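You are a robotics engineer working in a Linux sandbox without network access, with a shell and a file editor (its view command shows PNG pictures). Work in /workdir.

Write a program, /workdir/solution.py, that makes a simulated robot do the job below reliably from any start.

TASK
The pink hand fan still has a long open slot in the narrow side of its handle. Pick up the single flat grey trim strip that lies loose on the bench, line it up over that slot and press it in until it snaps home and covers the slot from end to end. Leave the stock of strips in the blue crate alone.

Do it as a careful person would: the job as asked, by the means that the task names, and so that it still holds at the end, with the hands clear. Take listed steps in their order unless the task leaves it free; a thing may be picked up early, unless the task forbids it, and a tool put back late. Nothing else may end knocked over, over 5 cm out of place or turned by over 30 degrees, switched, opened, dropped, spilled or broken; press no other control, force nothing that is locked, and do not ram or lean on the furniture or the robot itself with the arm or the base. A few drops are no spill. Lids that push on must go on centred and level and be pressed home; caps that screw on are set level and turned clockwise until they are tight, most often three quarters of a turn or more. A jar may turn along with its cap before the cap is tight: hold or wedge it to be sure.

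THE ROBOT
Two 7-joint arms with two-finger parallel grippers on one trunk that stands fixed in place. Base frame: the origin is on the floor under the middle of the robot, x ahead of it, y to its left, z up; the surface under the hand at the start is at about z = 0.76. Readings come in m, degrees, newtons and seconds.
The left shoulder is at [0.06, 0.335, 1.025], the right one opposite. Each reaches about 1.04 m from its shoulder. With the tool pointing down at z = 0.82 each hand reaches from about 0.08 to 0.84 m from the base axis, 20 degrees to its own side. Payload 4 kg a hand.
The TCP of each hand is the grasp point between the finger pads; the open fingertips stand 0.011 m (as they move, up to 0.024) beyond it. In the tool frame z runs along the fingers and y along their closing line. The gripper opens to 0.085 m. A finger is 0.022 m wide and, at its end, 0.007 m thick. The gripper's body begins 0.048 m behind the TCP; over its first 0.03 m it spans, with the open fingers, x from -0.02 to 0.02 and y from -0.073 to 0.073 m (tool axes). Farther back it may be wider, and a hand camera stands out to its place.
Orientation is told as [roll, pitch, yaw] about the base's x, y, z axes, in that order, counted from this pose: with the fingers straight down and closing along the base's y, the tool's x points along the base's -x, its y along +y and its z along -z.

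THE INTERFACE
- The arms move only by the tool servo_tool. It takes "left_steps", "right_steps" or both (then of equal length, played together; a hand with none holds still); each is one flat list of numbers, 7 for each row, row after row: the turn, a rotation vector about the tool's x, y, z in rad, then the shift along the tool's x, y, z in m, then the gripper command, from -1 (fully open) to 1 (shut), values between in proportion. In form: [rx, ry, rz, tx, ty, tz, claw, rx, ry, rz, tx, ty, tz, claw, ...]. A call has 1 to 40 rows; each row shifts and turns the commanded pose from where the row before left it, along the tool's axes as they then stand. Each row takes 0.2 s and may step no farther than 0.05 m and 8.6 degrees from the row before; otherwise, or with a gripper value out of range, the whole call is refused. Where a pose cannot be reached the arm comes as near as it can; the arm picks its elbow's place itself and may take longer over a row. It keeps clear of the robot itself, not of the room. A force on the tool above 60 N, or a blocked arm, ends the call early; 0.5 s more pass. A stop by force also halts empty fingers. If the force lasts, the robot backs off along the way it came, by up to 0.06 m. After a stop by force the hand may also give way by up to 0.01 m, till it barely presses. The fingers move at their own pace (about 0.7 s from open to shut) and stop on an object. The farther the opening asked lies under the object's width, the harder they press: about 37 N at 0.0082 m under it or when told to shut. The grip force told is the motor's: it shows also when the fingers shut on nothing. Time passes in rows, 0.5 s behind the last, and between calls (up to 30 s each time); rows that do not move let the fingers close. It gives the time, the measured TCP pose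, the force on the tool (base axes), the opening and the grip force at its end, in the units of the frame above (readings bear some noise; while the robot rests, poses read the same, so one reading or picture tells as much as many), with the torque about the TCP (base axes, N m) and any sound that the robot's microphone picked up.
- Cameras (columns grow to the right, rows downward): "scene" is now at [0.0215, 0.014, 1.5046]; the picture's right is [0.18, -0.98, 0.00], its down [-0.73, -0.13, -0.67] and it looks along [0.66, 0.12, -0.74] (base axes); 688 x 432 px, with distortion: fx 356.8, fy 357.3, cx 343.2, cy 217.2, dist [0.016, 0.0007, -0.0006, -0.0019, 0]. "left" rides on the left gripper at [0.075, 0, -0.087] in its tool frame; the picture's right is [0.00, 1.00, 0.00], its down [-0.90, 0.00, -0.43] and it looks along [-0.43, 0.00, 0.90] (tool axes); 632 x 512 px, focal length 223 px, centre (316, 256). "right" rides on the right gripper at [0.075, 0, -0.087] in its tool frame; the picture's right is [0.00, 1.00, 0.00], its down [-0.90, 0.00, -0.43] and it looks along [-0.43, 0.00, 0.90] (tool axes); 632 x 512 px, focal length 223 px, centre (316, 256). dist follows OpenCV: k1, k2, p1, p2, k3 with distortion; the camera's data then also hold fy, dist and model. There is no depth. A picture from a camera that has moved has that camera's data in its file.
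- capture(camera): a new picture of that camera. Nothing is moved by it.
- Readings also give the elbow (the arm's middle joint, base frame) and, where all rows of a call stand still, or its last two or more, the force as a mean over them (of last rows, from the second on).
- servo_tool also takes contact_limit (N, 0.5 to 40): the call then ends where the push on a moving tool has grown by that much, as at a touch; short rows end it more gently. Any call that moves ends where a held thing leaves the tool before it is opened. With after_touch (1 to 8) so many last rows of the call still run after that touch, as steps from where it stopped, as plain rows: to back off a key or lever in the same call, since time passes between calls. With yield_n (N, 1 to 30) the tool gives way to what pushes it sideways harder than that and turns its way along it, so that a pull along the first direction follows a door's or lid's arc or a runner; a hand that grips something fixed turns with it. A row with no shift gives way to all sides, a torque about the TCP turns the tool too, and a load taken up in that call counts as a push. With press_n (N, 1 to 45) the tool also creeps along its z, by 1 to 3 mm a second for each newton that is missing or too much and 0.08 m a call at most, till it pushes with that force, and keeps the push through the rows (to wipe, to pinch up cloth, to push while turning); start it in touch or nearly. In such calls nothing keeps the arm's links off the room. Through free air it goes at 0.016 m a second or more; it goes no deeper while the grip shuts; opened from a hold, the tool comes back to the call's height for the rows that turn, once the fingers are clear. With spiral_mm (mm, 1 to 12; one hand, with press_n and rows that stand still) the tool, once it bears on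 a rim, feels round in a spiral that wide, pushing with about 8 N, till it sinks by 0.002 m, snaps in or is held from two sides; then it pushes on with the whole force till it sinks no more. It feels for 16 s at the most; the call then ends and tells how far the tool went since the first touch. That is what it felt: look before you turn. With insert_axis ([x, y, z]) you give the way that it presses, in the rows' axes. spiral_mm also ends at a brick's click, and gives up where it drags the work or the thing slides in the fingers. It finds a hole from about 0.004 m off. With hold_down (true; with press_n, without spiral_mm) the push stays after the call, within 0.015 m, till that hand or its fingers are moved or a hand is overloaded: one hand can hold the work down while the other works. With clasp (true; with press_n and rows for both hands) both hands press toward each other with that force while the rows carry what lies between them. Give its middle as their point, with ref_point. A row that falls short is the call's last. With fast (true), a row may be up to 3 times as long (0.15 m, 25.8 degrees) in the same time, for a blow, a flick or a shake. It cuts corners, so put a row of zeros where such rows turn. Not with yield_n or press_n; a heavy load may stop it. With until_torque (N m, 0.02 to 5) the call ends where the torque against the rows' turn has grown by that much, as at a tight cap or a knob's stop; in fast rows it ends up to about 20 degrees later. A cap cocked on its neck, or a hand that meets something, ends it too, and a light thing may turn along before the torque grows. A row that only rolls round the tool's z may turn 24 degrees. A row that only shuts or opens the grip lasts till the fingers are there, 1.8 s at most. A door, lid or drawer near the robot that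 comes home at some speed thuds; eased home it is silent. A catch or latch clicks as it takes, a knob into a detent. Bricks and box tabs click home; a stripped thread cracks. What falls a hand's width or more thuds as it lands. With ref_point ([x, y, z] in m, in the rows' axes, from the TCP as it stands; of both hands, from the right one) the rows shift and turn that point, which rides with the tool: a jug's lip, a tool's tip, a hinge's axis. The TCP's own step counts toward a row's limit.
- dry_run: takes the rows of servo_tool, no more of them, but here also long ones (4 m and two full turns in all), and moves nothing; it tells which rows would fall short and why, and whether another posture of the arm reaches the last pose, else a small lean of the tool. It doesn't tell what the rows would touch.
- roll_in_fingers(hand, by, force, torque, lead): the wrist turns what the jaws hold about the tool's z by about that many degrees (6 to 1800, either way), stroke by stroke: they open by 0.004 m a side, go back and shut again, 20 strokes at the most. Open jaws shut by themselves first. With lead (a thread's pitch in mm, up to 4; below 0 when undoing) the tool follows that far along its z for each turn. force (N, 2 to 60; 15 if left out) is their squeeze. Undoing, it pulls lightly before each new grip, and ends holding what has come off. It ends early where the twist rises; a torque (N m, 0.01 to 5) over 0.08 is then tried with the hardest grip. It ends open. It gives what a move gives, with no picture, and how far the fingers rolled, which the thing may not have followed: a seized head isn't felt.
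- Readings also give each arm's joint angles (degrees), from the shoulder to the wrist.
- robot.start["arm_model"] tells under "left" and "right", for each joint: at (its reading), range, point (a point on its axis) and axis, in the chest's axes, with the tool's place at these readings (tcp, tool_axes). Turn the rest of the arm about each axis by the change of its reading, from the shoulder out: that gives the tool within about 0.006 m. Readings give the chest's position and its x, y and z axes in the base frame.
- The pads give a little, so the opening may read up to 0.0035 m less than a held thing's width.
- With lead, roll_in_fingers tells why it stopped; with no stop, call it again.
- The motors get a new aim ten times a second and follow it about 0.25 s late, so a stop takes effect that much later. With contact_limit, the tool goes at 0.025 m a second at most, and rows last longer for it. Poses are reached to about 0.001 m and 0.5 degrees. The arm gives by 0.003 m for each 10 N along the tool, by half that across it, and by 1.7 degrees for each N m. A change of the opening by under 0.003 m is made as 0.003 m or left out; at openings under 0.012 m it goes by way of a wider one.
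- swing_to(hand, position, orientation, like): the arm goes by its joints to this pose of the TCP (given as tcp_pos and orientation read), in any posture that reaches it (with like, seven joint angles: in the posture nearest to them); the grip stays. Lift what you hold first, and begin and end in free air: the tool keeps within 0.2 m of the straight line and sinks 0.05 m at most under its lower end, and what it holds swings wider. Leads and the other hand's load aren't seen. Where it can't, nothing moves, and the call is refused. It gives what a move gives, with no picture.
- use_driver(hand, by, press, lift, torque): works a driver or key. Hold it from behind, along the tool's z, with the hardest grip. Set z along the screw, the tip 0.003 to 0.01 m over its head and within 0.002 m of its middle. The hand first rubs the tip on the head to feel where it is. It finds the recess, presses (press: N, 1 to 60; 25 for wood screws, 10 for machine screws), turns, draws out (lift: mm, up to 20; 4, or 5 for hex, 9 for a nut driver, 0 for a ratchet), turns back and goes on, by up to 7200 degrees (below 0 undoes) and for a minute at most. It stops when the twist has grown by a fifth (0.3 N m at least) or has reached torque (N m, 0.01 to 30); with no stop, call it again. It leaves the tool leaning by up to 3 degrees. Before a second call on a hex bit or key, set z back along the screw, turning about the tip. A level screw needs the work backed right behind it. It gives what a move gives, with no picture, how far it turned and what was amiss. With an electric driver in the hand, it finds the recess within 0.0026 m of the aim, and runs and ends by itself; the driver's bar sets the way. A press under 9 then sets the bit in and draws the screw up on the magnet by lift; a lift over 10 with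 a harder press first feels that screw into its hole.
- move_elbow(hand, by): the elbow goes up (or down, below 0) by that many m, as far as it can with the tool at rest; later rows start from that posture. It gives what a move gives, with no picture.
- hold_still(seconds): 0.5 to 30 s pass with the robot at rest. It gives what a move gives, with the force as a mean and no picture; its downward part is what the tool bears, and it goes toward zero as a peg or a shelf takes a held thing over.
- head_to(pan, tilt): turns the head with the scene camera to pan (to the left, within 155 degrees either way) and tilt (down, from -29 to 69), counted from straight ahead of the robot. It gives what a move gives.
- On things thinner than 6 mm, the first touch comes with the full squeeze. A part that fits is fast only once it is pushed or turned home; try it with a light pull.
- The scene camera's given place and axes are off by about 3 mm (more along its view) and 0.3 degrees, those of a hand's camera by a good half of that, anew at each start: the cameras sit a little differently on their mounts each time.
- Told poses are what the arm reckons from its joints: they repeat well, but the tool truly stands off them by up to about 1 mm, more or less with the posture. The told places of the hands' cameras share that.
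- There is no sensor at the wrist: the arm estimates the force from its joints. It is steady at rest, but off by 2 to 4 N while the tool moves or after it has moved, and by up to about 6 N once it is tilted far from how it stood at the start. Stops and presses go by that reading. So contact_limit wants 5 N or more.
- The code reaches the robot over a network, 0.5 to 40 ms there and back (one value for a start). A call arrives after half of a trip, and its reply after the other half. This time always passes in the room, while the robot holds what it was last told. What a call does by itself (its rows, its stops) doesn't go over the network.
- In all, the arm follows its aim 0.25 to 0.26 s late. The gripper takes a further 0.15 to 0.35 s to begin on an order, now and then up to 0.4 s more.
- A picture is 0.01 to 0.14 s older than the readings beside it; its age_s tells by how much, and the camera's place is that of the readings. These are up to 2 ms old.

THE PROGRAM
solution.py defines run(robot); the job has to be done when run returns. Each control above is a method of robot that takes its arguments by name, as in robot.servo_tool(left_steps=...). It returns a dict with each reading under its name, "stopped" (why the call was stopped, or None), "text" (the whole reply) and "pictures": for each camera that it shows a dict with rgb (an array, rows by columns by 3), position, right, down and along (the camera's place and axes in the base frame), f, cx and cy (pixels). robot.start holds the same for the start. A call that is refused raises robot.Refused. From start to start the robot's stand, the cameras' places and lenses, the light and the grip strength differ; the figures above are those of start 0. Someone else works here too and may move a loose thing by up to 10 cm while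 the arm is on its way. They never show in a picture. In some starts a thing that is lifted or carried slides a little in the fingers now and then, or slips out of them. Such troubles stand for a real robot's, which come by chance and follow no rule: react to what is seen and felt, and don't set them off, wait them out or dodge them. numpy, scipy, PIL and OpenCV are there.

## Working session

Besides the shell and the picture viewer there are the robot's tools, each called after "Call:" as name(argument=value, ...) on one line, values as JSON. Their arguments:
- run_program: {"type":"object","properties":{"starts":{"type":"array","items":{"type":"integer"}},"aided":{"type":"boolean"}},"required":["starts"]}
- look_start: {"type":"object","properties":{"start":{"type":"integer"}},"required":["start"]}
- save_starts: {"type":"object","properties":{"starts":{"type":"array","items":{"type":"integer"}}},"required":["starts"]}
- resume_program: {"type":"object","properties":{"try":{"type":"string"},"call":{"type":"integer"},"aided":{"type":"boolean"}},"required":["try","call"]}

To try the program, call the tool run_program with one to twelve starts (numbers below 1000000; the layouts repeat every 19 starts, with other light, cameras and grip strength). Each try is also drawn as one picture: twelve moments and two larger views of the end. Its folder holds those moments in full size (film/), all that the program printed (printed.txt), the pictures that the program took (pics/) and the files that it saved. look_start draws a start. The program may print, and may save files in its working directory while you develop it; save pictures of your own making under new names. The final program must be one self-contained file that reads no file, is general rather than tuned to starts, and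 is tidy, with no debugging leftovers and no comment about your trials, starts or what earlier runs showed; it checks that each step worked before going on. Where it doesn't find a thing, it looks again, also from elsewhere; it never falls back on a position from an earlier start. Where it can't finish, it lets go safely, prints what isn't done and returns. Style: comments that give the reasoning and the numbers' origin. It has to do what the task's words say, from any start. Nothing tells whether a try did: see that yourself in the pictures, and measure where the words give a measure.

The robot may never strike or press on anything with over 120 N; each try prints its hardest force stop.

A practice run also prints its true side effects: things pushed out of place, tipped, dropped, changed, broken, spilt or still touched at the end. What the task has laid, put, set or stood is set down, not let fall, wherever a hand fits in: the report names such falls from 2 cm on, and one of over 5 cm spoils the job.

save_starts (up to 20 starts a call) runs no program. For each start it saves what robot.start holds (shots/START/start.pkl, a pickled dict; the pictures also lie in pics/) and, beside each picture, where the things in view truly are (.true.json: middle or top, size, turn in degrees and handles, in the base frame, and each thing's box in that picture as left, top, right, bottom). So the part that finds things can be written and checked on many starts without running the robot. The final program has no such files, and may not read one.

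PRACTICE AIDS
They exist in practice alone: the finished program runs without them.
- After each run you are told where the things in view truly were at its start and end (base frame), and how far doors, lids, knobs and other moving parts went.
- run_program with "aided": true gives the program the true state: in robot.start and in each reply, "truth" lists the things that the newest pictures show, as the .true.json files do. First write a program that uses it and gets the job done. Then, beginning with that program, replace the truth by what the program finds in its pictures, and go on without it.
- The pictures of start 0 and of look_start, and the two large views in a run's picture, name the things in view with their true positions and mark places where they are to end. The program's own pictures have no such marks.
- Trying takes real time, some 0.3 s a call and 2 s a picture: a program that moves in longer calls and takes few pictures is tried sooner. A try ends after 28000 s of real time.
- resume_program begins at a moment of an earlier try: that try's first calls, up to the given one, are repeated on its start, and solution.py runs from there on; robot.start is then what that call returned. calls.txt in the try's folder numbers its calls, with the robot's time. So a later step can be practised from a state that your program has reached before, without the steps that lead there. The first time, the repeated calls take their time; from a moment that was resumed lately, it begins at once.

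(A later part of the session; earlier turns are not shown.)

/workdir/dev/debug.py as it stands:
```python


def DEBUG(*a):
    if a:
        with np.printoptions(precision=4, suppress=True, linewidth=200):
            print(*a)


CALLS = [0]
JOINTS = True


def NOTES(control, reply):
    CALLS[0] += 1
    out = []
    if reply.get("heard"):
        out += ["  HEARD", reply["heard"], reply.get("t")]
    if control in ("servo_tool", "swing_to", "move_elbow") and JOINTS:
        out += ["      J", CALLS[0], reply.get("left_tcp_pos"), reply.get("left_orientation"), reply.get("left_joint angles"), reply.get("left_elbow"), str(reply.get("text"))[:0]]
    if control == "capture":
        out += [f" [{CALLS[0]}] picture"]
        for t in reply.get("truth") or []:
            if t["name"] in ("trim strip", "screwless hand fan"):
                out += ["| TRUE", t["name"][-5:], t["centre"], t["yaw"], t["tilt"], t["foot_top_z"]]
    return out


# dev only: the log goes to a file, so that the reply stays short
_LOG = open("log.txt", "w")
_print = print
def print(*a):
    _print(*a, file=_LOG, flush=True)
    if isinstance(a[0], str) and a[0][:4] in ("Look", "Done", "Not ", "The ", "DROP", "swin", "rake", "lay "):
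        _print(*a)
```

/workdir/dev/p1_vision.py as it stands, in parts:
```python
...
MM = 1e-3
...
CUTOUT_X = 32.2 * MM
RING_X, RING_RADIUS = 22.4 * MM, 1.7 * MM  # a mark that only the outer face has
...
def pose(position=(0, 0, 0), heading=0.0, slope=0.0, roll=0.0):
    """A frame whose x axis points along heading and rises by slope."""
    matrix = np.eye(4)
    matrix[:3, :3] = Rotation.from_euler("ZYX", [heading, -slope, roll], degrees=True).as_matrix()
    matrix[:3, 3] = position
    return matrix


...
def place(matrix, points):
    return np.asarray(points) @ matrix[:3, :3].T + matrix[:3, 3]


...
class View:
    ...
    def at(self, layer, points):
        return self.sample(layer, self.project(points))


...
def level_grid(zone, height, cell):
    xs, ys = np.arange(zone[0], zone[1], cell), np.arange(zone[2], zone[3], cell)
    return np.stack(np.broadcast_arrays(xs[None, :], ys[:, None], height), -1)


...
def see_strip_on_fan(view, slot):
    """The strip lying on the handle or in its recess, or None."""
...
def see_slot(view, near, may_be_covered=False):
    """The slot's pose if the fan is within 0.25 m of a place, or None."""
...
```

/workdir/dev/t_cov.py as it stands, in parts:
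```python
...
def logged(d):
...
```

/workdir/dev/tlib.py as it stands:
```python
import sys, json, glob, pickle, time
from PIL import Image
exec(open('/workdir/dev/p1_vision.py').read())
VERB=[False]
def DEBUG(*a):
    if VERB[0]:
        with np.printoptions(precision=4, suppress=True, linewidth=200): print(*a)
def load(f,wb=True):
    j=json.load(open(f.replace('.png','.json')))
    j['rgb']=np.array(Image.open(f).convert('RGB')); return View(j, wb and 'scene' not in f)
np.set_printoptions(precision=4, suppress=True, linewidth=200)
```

```bash
cd /workdir && cp dev/final_v3.py solution.py; grep -v '^      J' runs/052_start92058/log.txt | grep -v 'flat?\|fit 132 grey\|  press\|  fan?\|landed' | cut -c1-190 | head -130
```

```text
 [4] picture
 [6] picture
    fit 120 red 0.42 [-7.65  1.69 11.05  0.03  0.02  0.    0.28]
    fit 152 grey 0.96 [ 2.75  0.12 -1.41  1.27 -0.03 -0.    0.02]
 [8] picture
    cutout [-0.  1.]
    cutout [-6. 16.]
  on fan? strip_t 0.82 [ 0.8047 -0.0769  0.8031] -15.724479498284241
    fit 132 bluish 0.65 [-2.08  0.4   1.45  0.17 -0.09  0.    0.18]
    cutout [158.  -0.]
found on the fan [ 0.8027 -0.0759  0.8045] [-16.8216   3.1629  -0.1796] slot [ 0.8037 -0.0769  0.8011] [-18.7245   3.1672  -0.0745]
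hold left [-0. 32.  0.]
 [10] picture
  on fan? strip_t 0.83 [ 0.8027 -0.0759  0.8031] -15.724479498284241
    fit 132 bluish 0.7 [ 1.05  0.03  0.28 -0.15  0.07 -0.02  0.02]
    cutout [155.   0.]
    fit 120 red 0.39 [-4.85  0.57  5.33 -0.12 -0.    0.    0.09]
    fit 120 red 0.49 [ 4.91 -2.56  3.94  6.64 -0.04  0.02  1.09]
 [13] picture
  on fan? strip_t 0.77 [ 0.8047 -0.0769  0.8031] -15.724479498284241
    fit 132 bluish 0.82 [-2.07  0.02  1.62  0.14 -0.17 -0.03  0.36]
    cutout [126.  -2.]
    ring 0.001
hold left [ 0. 50. -0.]
 [16] picture
  on fan? strip_t 0.84 [ 0.8037 -0.0759  0.8031] -15.724479498284241
    fit 132 bluish 0.95 [-0.2  -0.17  0.08  0.05 -0.07 -0.02  0.18]
    cutout [68. -1.]
    fit 120 red 0.38 [-1.31 -0.99  7.24  0.22  0.01 -0.    0.18]
    fit 120 red 0.49 [ 4.89 -2.7   2.39  6.53 -0.05  0.02  1.2 ]
 [19] picture
  on fan? strip_t 0.67 [ 0.8057 -0.0769  0.8031] -15.724479498284241
  on fan? strip_t 0.37 [ 0.8987 -0.0999  0.8031] 47.27552050171577
  on fan? strip_t 0.21 [ 0.8537 -0.1509  0.8031] -6.724479498284239
  on fan? strip_t 0.14 [0.7897 0.0161 0.8031] -63.72447949828424
Looking again: the strip is no longer where it lay
  unwind [-27.7   6.7 -15.6  98.6   1.6  74.9 112. ] [ -9.9   5.8   3.6  99.   -0.2  75.1 113.6]
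 [22] picture
    fit 120 red 0.45 [-9.35  1.57 15.3   0.08  0.02  0.    0.44]
    fit 152 grey 0.97 [ 2.05  0.48 -0.41  1.3  -0.01 -0.   -0.08]
 [24] picture
    cutout [ -2. -18.]
    cutout [-1.  2.]
    cutout [0. 6.]
  on fan? strip_t 0.83 [ 0.8048 -0.0771  0.8028] -15.696577756501707
    fit 132 bluish 0.73 [-0.76  0.07 -0.5  -0.86 -0.03 -0.   -0.3 ]
    cutout [143.  -0.]
found on the fan [ 0.8041 -0.0768  0.8024] [-16.7936   3.1897  -0.1799] slot [ 0.8038 -0.0771  0.8008] [-18.6966   3.1939  -0.0739]
hold left [-0. 32.  0.]
 [26] picture
  on fan? strip_t 0.84 [ 0.8038 -0.0761  0.8028] -15.696577756501707
    fit 132 bluish 0.86 [ 0.02  0.2   0.17 -0.58  0.14 -0.01 -0.17]
    cutout [117.  -1.]
    fit 120 red 0.34 [ 5.77 -0.45  6.06  0.08  0.   -0.    0.28]
    fit 120 red 0.48 [ 6.12 -3.1   4.53  6.67 -0.06  0.02  0.95]
 [29] picture
  on fan? strip_t 0.76 [ 0.8028 -0.0761  0.8028] -15.696577756501707
    fit 132 bluish 0.83 [-0.17 -0.01  2.12 -0.13  0.   -0.01  0.25]
    cutout [128.  -3.]
    ring 0.005
hold left [-0. 50. -0.]
 [32] picture
  on fan? strip_t 0.83 [ 0.8048 -0.0761  0.8028] -15.696577756501707
    fit 132 bluish 0.95 [-0.74 -0.1  -0.86 -0.3  -0.12 -0.02  0.16]
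    cutout [124.  -2.]
    fit 120 red 0.41 [-6.25 -1.17 17.11 -0.92  0.02 -0.    0.22]
    fit 120 red 0.35 [-5.1   3.58  1.16  7.11  0.05 -0.   -0.29]
 [35] picture
  on fan? strip_t 0.68 [ 0.8038 -0.0761  0.8028] -15.696577756501707
    fit 132 bluish 0.77 [-0.03 -0.11 -0.48 -0.03 -0.06 -0.04  0.51]
    cutout [105.  -1.]
    ring 0.029
  pinched 0.0143 19.5 bench 0.76
lay down False [0.61 0.09 0.77]
  stopped: stopped in row 9 (left hand): the held thing left the tool; the commanded pose is now the measured o [ 0.7679 -0.0648  0.8237]
Looking again: stopped in row 9 (left hand): the held thing left the tool; the commanded pose is now the measured one
  unwind [-71.8  36.7 -97.9  97.3  36.2  88.6  71. ] [ -9.9   5.8   3.6  99.   -0.2  75.1 113.6]
  unwound [-11.2   5.9   2.1  98.8   0.   75.3 113.5] 238.4 None
 [48] picture
    fit 120 red 0.81 [ 0.05  0.16 -1.09  0.06  0.01  0.    0.07]
    fit 152 grey 0.86 [ 2.73 -1.02 -0.1   1.31  0.01 -0.   -0.1 ]
 [50] picture
    cutout [-1.  0.]
    cutout [2. 2.]
    cutout [-27.  -1.]
  on fan? strip_t 0.86 [ 0.819  -0.077   0.8029] 44.31026776414835
    fit 132 bluish 0.95 [-1.08  0.37  0.3   0.04  0.04 -0.01  0.45]
    cutout [ -0. 128.]
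found on the fan [ 0.8179 -0.0775  0.8039] [-135.5795   -1.4245    2.905 ] slot [ 0.804  -0.077   0.8009] [-18.6897   3.2086  -0.0745]
hold left None
hold right [180.  50.   0.]
 [53] picture
  on fan? strip_t 0.83 [ 0.817  -0.076   0.8029] 44.31026776414835
    fit 132 bluish 0.88 [-2.23 -0.1   2.13  0.19  0.19 -0.    0.79]
    cutout [ -1. 100.]
    fit 120 red 0.76 [ 0.88 -0.23  4.22  0.49  0.01  0.   -0.16]
    fit 120 red 0.53 [  0.52   6.65   2.47 -14.78   0.01  -0.02   1.08]
 [56] picture
  on fan? strip_t 0.8 [ 0.818  -0.075   0.8029] 44.31026776414835
    fit 132 bluish 0.95 [-3.55 -0.04  4.26  0.28  0.39 -0.    0.72]
    cutout [ 0. 70.]
    ring 0.003
  stopped: stopped in row 1 (right hand): the held thing left the tool; the commanded pose is now the measured  [ 0.7918 -0.1016  0.8037]
  pinched 0.0064 0.1 bench 0.76
Looking again: the fingers missed the strip
  unwind [-59.2  10.9 -54.3  97.8   9.   75.8 103.3] [-54.8   9.8 -48.4  97.9   7.6  75.5 105.2]
 [67] picture
    fit 120 red 0.72 [ 0.82 -1.2   6.4  -1.    0.01 -0.   -0.26]
    fit 152 grey 0.76 [-0.84 -1.18  3.88  1.52  0.09 -0.01  0.1 ]
 [69] picture
    cutout [1. 3.]
    cutout [ 0. -0.]
    cutout [ -8. -21.]
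  on fan? strip_t 0.83 [ 0.8156 -0.0878  0.8067] 20.5210968103196
    fit 132 bluish 0.94 [-0.34  0.2   1.4  -0.19  0.09 -0.    0.6 ]
    cutout [  1. 104.]
found on the fan [ 0.8151 -0.0876  0.809 ] [-159.5743   -2.5918    2.1427] slot [ 0.8026 -0.0758  0.8047] [-18.4789   3.2879  -0.0947]
hold right None
hold right [180.  50.   0.]
flipped [ 18.5  47.9   2.3  87.5  16.1  -8.9 -13.8]
  unwind [-72.7  29.5 -90.2  97.   29.5  84.1  78.9] [-54.8   9.8 -48.4  97.9   7.6  75.5 105.2]
  unwound [-55.2   9.7 -48.6  98.    7.5  75.3 105.3] 286.8 None
 [74] picture
  on fan? strip_t 0.83 [ 0.8156 -0.0878  0.8067] 20.5210968103196
    fit 132 bluish 0.95 [-1.84 -0.09  1.18 -0.2   0.1  -0.01  0.66]
    cutout [-0. 66.]
    fit 120 red 0.66 [ 1.12 -1.1   5.45 -0.95  0.01 -0.   -0.24]
    fit 120 red 0.5 [ 5.66 -1.81  3.64  7.55 -0.05  0.02  1.22]
 [77] picture
  on fan? strip_t 0.79 [ 0.8166 -0.0868  0.8067] 20.5210968103196
```

View /workdir/runs/052_start92058/film.png

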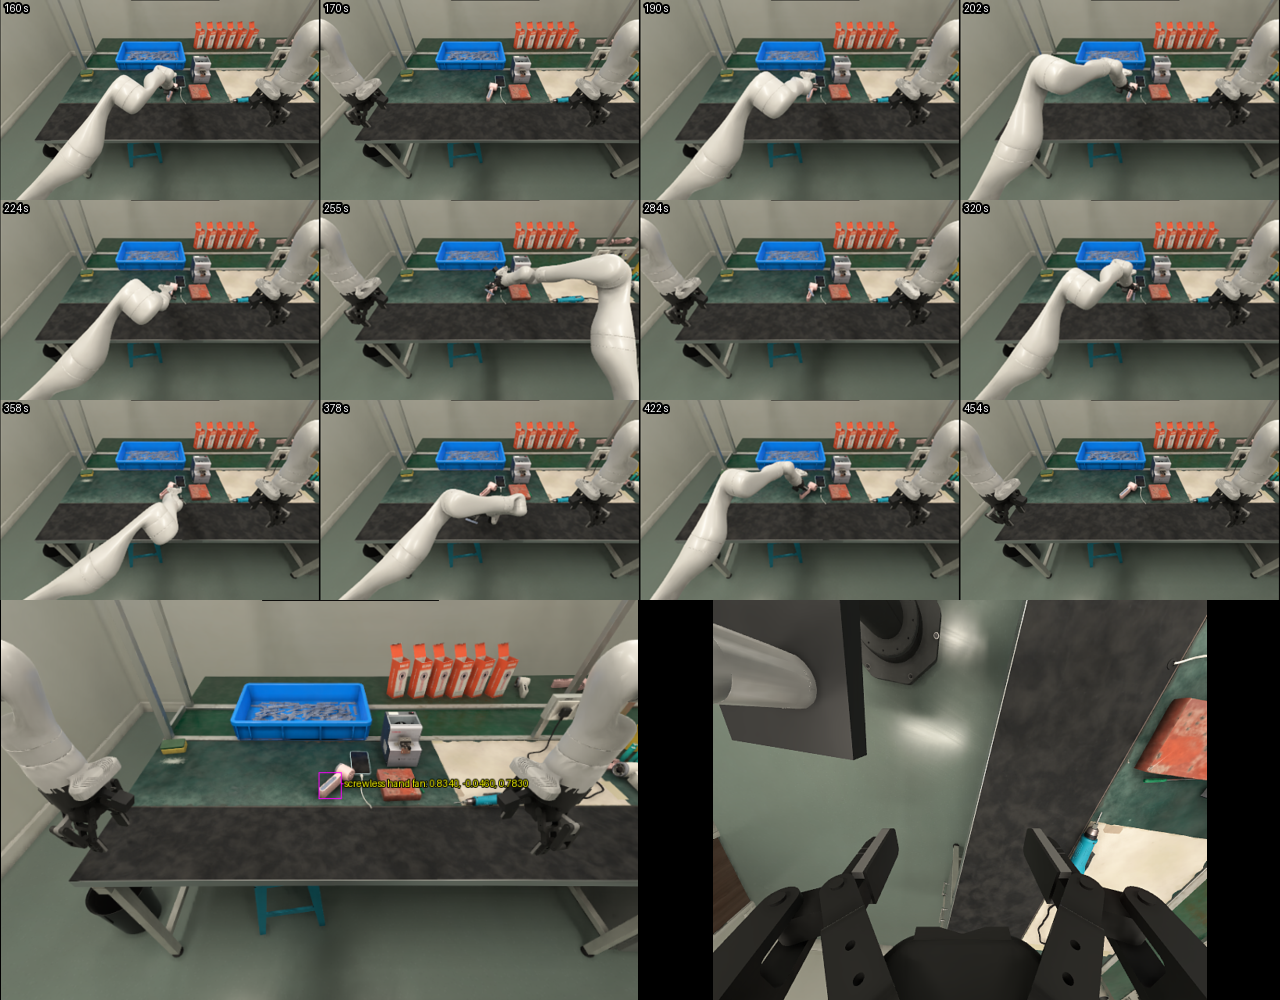

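```bash
cd /workdir && cat > dev/t_ring5.py <<'E'
exec(open('/workdir/dev/t_cov.py').read().split("if __name__")[0])
from multiprocessing import Pool
import os
cv2.setNumThreads(1)
def get(a):
    f,st=a; v=load(f)
    slot=see_slot(v,pose((*v.position[:2],0.8024)),True)
    if slot is None: return None
    s=see_strip_on_fan(v,slot)
    return None if s is None else (f,st,s)
if not os.path.exists('dev/onfanring.pkl'):
    items=[]
    for d in sorted(glob.glob('runs/0[2-5]*_start*')):
        for p,fan,st,nxt in logged(d):
            if any(k.startswith('    ring') for k in nxt) and any('on fan? strip' in k or 'on fan? 0' in k for k in nxt): items.append((p,st and st[2]))
    items+=[(f'runs/050_start92058/pics/{n}_left.png',3) for n in (119,133,147,160,174,189,202,215)]
    print(len(items),flush=True)
    pickle.dump([r for r in Pool(2).map(get,items) if r],open('dev/onfanring.pkl','wb'))
A=[(load(f),t,s,f) for f,t,s in pickle.load(open('dev/onfanring.pkl','rb'))]
B=[(load(f),up,s,f) for f,up,s in pickle.load(open('/workdir/dev/ringposes.pkl','rb'))]
turns = np.radians(np.arange(0, 360, 15))
circle = np.stack([np.cos(turns), np.sin(turns), 0 * turns], -1)
circles = (RING_RADIUS + np.array([-1.1, 0, 1.1]) * MM)[:, None, None] * circle
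def ring(view,strip,rx=0.6,ry=0.6):
    cs=[]
    for c in level_grid((RING_X-rx*MM,RING_X+rx*MM+1e-6,-ry*MM,ry*MM+1e-6),0,0.3*MM).reshape(-1,3):
        i,o,u=view.at("grey", place(strip, c + circles)).mean(1); cs.append(((i+u)/2-o)/max(o,50))
    return max(cs)
def anchor(view,strip):
    grid=level_grid((CUTOUT_X-4*MM,CUTOUT_X+4*MM,-5*MM,5*MM),0,0.25*MM)
    b=view.at("blue",place(strip,grid)); w=np.maximum(np.median(b)*0.8-b,0)
    c=(grid*w[...,None]).sum((0,1))/max(w.sum(),1e-6)
    return strip@pose(c-[CUTOUT_X,0,0]),(c-[CUTOUT_X,0,0])[:2]*1e3
V={'now':lambda v,s:ring(v,s),'wide':lambda v,s:ring(v,s,1.8,0.9),'anch':lambda v,s:ring(v,anchor(v,s)[0]),'anch.9':lambda v,s:ring(v,anchor(v,s)[0],0.9,0.9)}
rows=[(t,f[5:],[round(float(fn(v,s)),3) for fn in V.values()],anchor(v,s)[1].round(1)) for v,t,s,f in A]
print(list(V))
for r in sorted(rows,key=lambda r:r[2][0]):
    if min(r[2])<0.05: print(r)
print(len(rows))
for n,fn in V.items():
    print(n,'bench up',np.sort([fn(v,s) for v,up,s,f in B if up])[:4].round(3),'down',np.sort([fn(v,s) for v,up,s,f in B if not up])[-4:].round(3))
print(np.array([anchor(v,s)[1] for v,up,s,f in B]).mean(0),np.array([anchor(v,s)[1] for v,up,s,f in B]).std(0))
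E
time python3 dev/t_ring5.py
```

```text
170
['now', 'wide', 'anch', 'anch.9']
(5.0, '030_start0/pics/090_left.png', [0.002, 0.007, 0.008, 0.013], array([-32.2,   0. ]))
(5.0, '030_start12/pics/088_left.png', [0.004, 0.005, 0.002, 0.005], array([-32.2,   0. ]))
(5.0, '029_start0/pics/240_left.png', [0.005, 0.009, 0.01, 0.01], array([-32.2,   0. ]))
(5.0, '030_start0/pics/067_left.png', [0.006, 0.006, 0.007, 0.009], array([-32.2,   0. ]))
(5.0, '029_start0/pics/147_left.png', [0.013, 0.013, 0.011, 0.012], array([-32.2,   0. ]))
(5.0, '029_start0/pics/259_left.png', [0.018, 0.018, 0.009, 0.013], array([-32.2,   0. ]))
(5.0, '030_start12/pics/110_left.png', [0.024, 0.024, 0.023, 0.023], array([ 0.1, -0.1]))
(5.0, '030_start12/pics/131_left.png', [0.034, 0.034, 0.035, 0.035], array([-0.9,  0. ]))
(3.0, '041_start36/pics/157_right.png', [0.036, 0.036, 0.005, 0.013], array([-2.2, -0.6]))
(1.0, '031_start5/pics/043_left.png', [0.041, 0.041, 0.032, 0.041], array([-0.5, -0.4]))
(5.0, '030_start12/pics/148_left.png', [0.042, 0.042, 0.041, 0.041], array([-0.4, -0.1]))
(5.0, '030_start10/pics/127_left.png', [0.044, 0.044, 0.041, 0.043], array([-0.7, -0.2]))
(5.0, '030_start10/pics/142_left.png', [0.044, 0.044, 0.03, 0.042], array([-0.4, -1. ]))
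(None, '052_start92058/pics/139_left.png', [0.046, 0.123, 0.085, 0.118], array([ 0.3, -0.4]))
(1.0, '032_start5/pics/044_left.png', [0.049, 0.049, 0.035, 0.049], array([-0.7,  0. ]))
(1.0, '029_start5/pics/128_left.png', [0.051, 0.051, 0.032, 0.046], array([-0.8, -0.1]))
(3.0, '030_start5/pics/067_left.png', [0.051, 0.051, 0.046, 0.051], array([-0.6,  0. ]))
(1.0, '029_start5/pics/109_left.png', [0.053, 0.053, 0.045, 0.054], array([-0.8, -0.4]))
(3.0, '030_start5/pics/044_left.png', [0.054, 0.054, 0.047, 0.053], array([-0.9,  0. ]))
(1.0, '029_start12/pics/183_left.png', [0.056, 0.056, 0.044, 0.056], array([-0.9,  0.2]))
(3.0, '029_start12/pics/147_left.png', [0.066, 0.066, 0.044, 0.061], array([-1.1,  0.2]))
(1.0, '032_start10/pics/043_left.png', [0.075, 0.075, 0.048, 0.069], array([-0.8, -0.2]))
(3.0, '029_start2/pics/137_left.png', [0.078, 0.078, 0.01, 0.01], array([-0.5,  2.6]))
(5.0, '030_start10/pics/044_left.png', [0.079, 0.079, 0.03, 0.061], array([-1.5, -0.4]))
(3.0, '028_start10/pics/042_left.png', [0.08, 0.08, 0.024, 0.053], array([-0.5, -1. ]))
(1.0, '041_start26/pics/043_left.png', [0.08, 0.08, 0.048, 0.073], array([-0.6,  0.3]))
(3.0, '044_start35/pics/068_left.png', [0.083, 0.083, 0.035, 0.079], array([-0.5, -1. ]))
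(3.0, '044_start31/pics/068_left.png', [0.087, 0.087, 0.006, 0.014], array([-0.8, -1.4]))
(10.0, '029_start12/pics/203_left.png', [0.093, 0.093, 0.023, 0.063], array([-0.9, -1.6]))
(3.0, '044_start25/pics/096_left.png', [0.093, 0.093, 0.023, 0.07], array([-0.6, -1.2]))
(3.0, '041_start37/pics/146_left.png', [0.1, 0.1, 0.006, 0.043], array([-0.6,  1.6]))
(3.0, '029_start0/pics/066_left.png', [0.118, 0.118, 0.009, 0.03], array([-0.8,  1.6]))
154
now bench up [0.032 0.032 0.034 0.035] down [0.011 0.011 0.012 0.012]
wide bench up [0.032 0.032 0.034 0.035] down [0.012 0.012 0.013 0.016]
anch bench up [0.029 0.031 0.031 0.032] down [0.01  0.01  0.011 0.014]
anch.9 bench up [0.031 0.033 0.034 0.034] down [0.011 0.012 0.012 0.016]
[-0.8092  0.0393] [0.1035 0.0658]
real	2m28.091s
user	4m12.384s
sys	0m26.588s
```

```bash
cd /workdir && ls && ls dev && cmp solution.py dev/final_v3.py && echo same && cat dev/build.py && wc -l dev/p*.py
```

```text
dev
pics
runs
shots
solution.py
start0
base.py
blob.pkl
build.py
calib.py
debug.py
ends.png
final_v1.py
final_v2.py
final_v3.py
log.sh
log2.sh
onfanring.pkl
outline.py
p1_draft1.py
p1_v2.bak
p1_v3.bak
p1_vision.py
p2_arm.py
p2_draft1.py
p3_draft1.py
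p3_job.py
p3_v2.bak
rect.py
rect2.py
ring.pkl
ringposes.pkl
room.png
s_butt.py
s_line.py
s_mix.py
s_rim.py
slots.pkl
steep.png
t1.py
t2.py
t3.py
t4.py
t5.py
t_blob.py
t_blob2.py
t_blob3.py
t_blob4.py
t_cast.py
t_col.py
t_cov.py
t_ends.py
t_fade.py
t_fade2.py
t_fade3.py
t_fade4.py
t_fade5.py
t_fade6.py
t_fade7.py
t_gamma.py
t_grip.py
t_hand.py
t_margin.py
t_onfan.py
t_pale.py
t_pinches.py
t_ring.py
t_ring2.py
t_ring3.py
t_ring4.py
t_ring5.py
t_room.py
t_scene.py
t_seq.py
t_upright.py
t_wb.py
tlib.py
vis0.py
x1.py
x2.py
x_askew.py
x_drop.py
x_grip.py
x_head.py
x_posture.py
same
"""build.py [final] [extra files]: writes solution.py"""
import sys
parts = [open(f'/workdir/dev/{n}.py').read() for n in ('p1_vision', 'p2_arm', 'p3_job')]
if sys.argv[1:] == ['final']:
    text = ''.join(l for l in ''.join(parts).splitlines(True) if not l.lstrip().startswith('DEBUG('))
else:
    text = parts[0] + open('/workdir/dev/debug.py').read() + parts[1] + parts[2] + ''.join(open(f).read() for f in sys.argv[1:])
compile(text, 'solution.py', 'exec')
open('/workdir/solution.py', 'w').write(text)
print(len(text.splitlines()), 'lines')
  240 dev/p1_draft1.py
  421 dev/p1_vision.py
  214 dev/p2_arm.py
  104 dev/p2_draft1.py
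  164 dev/p3_draft1.py
  463 dev/p3_job.py
 1606 total
```

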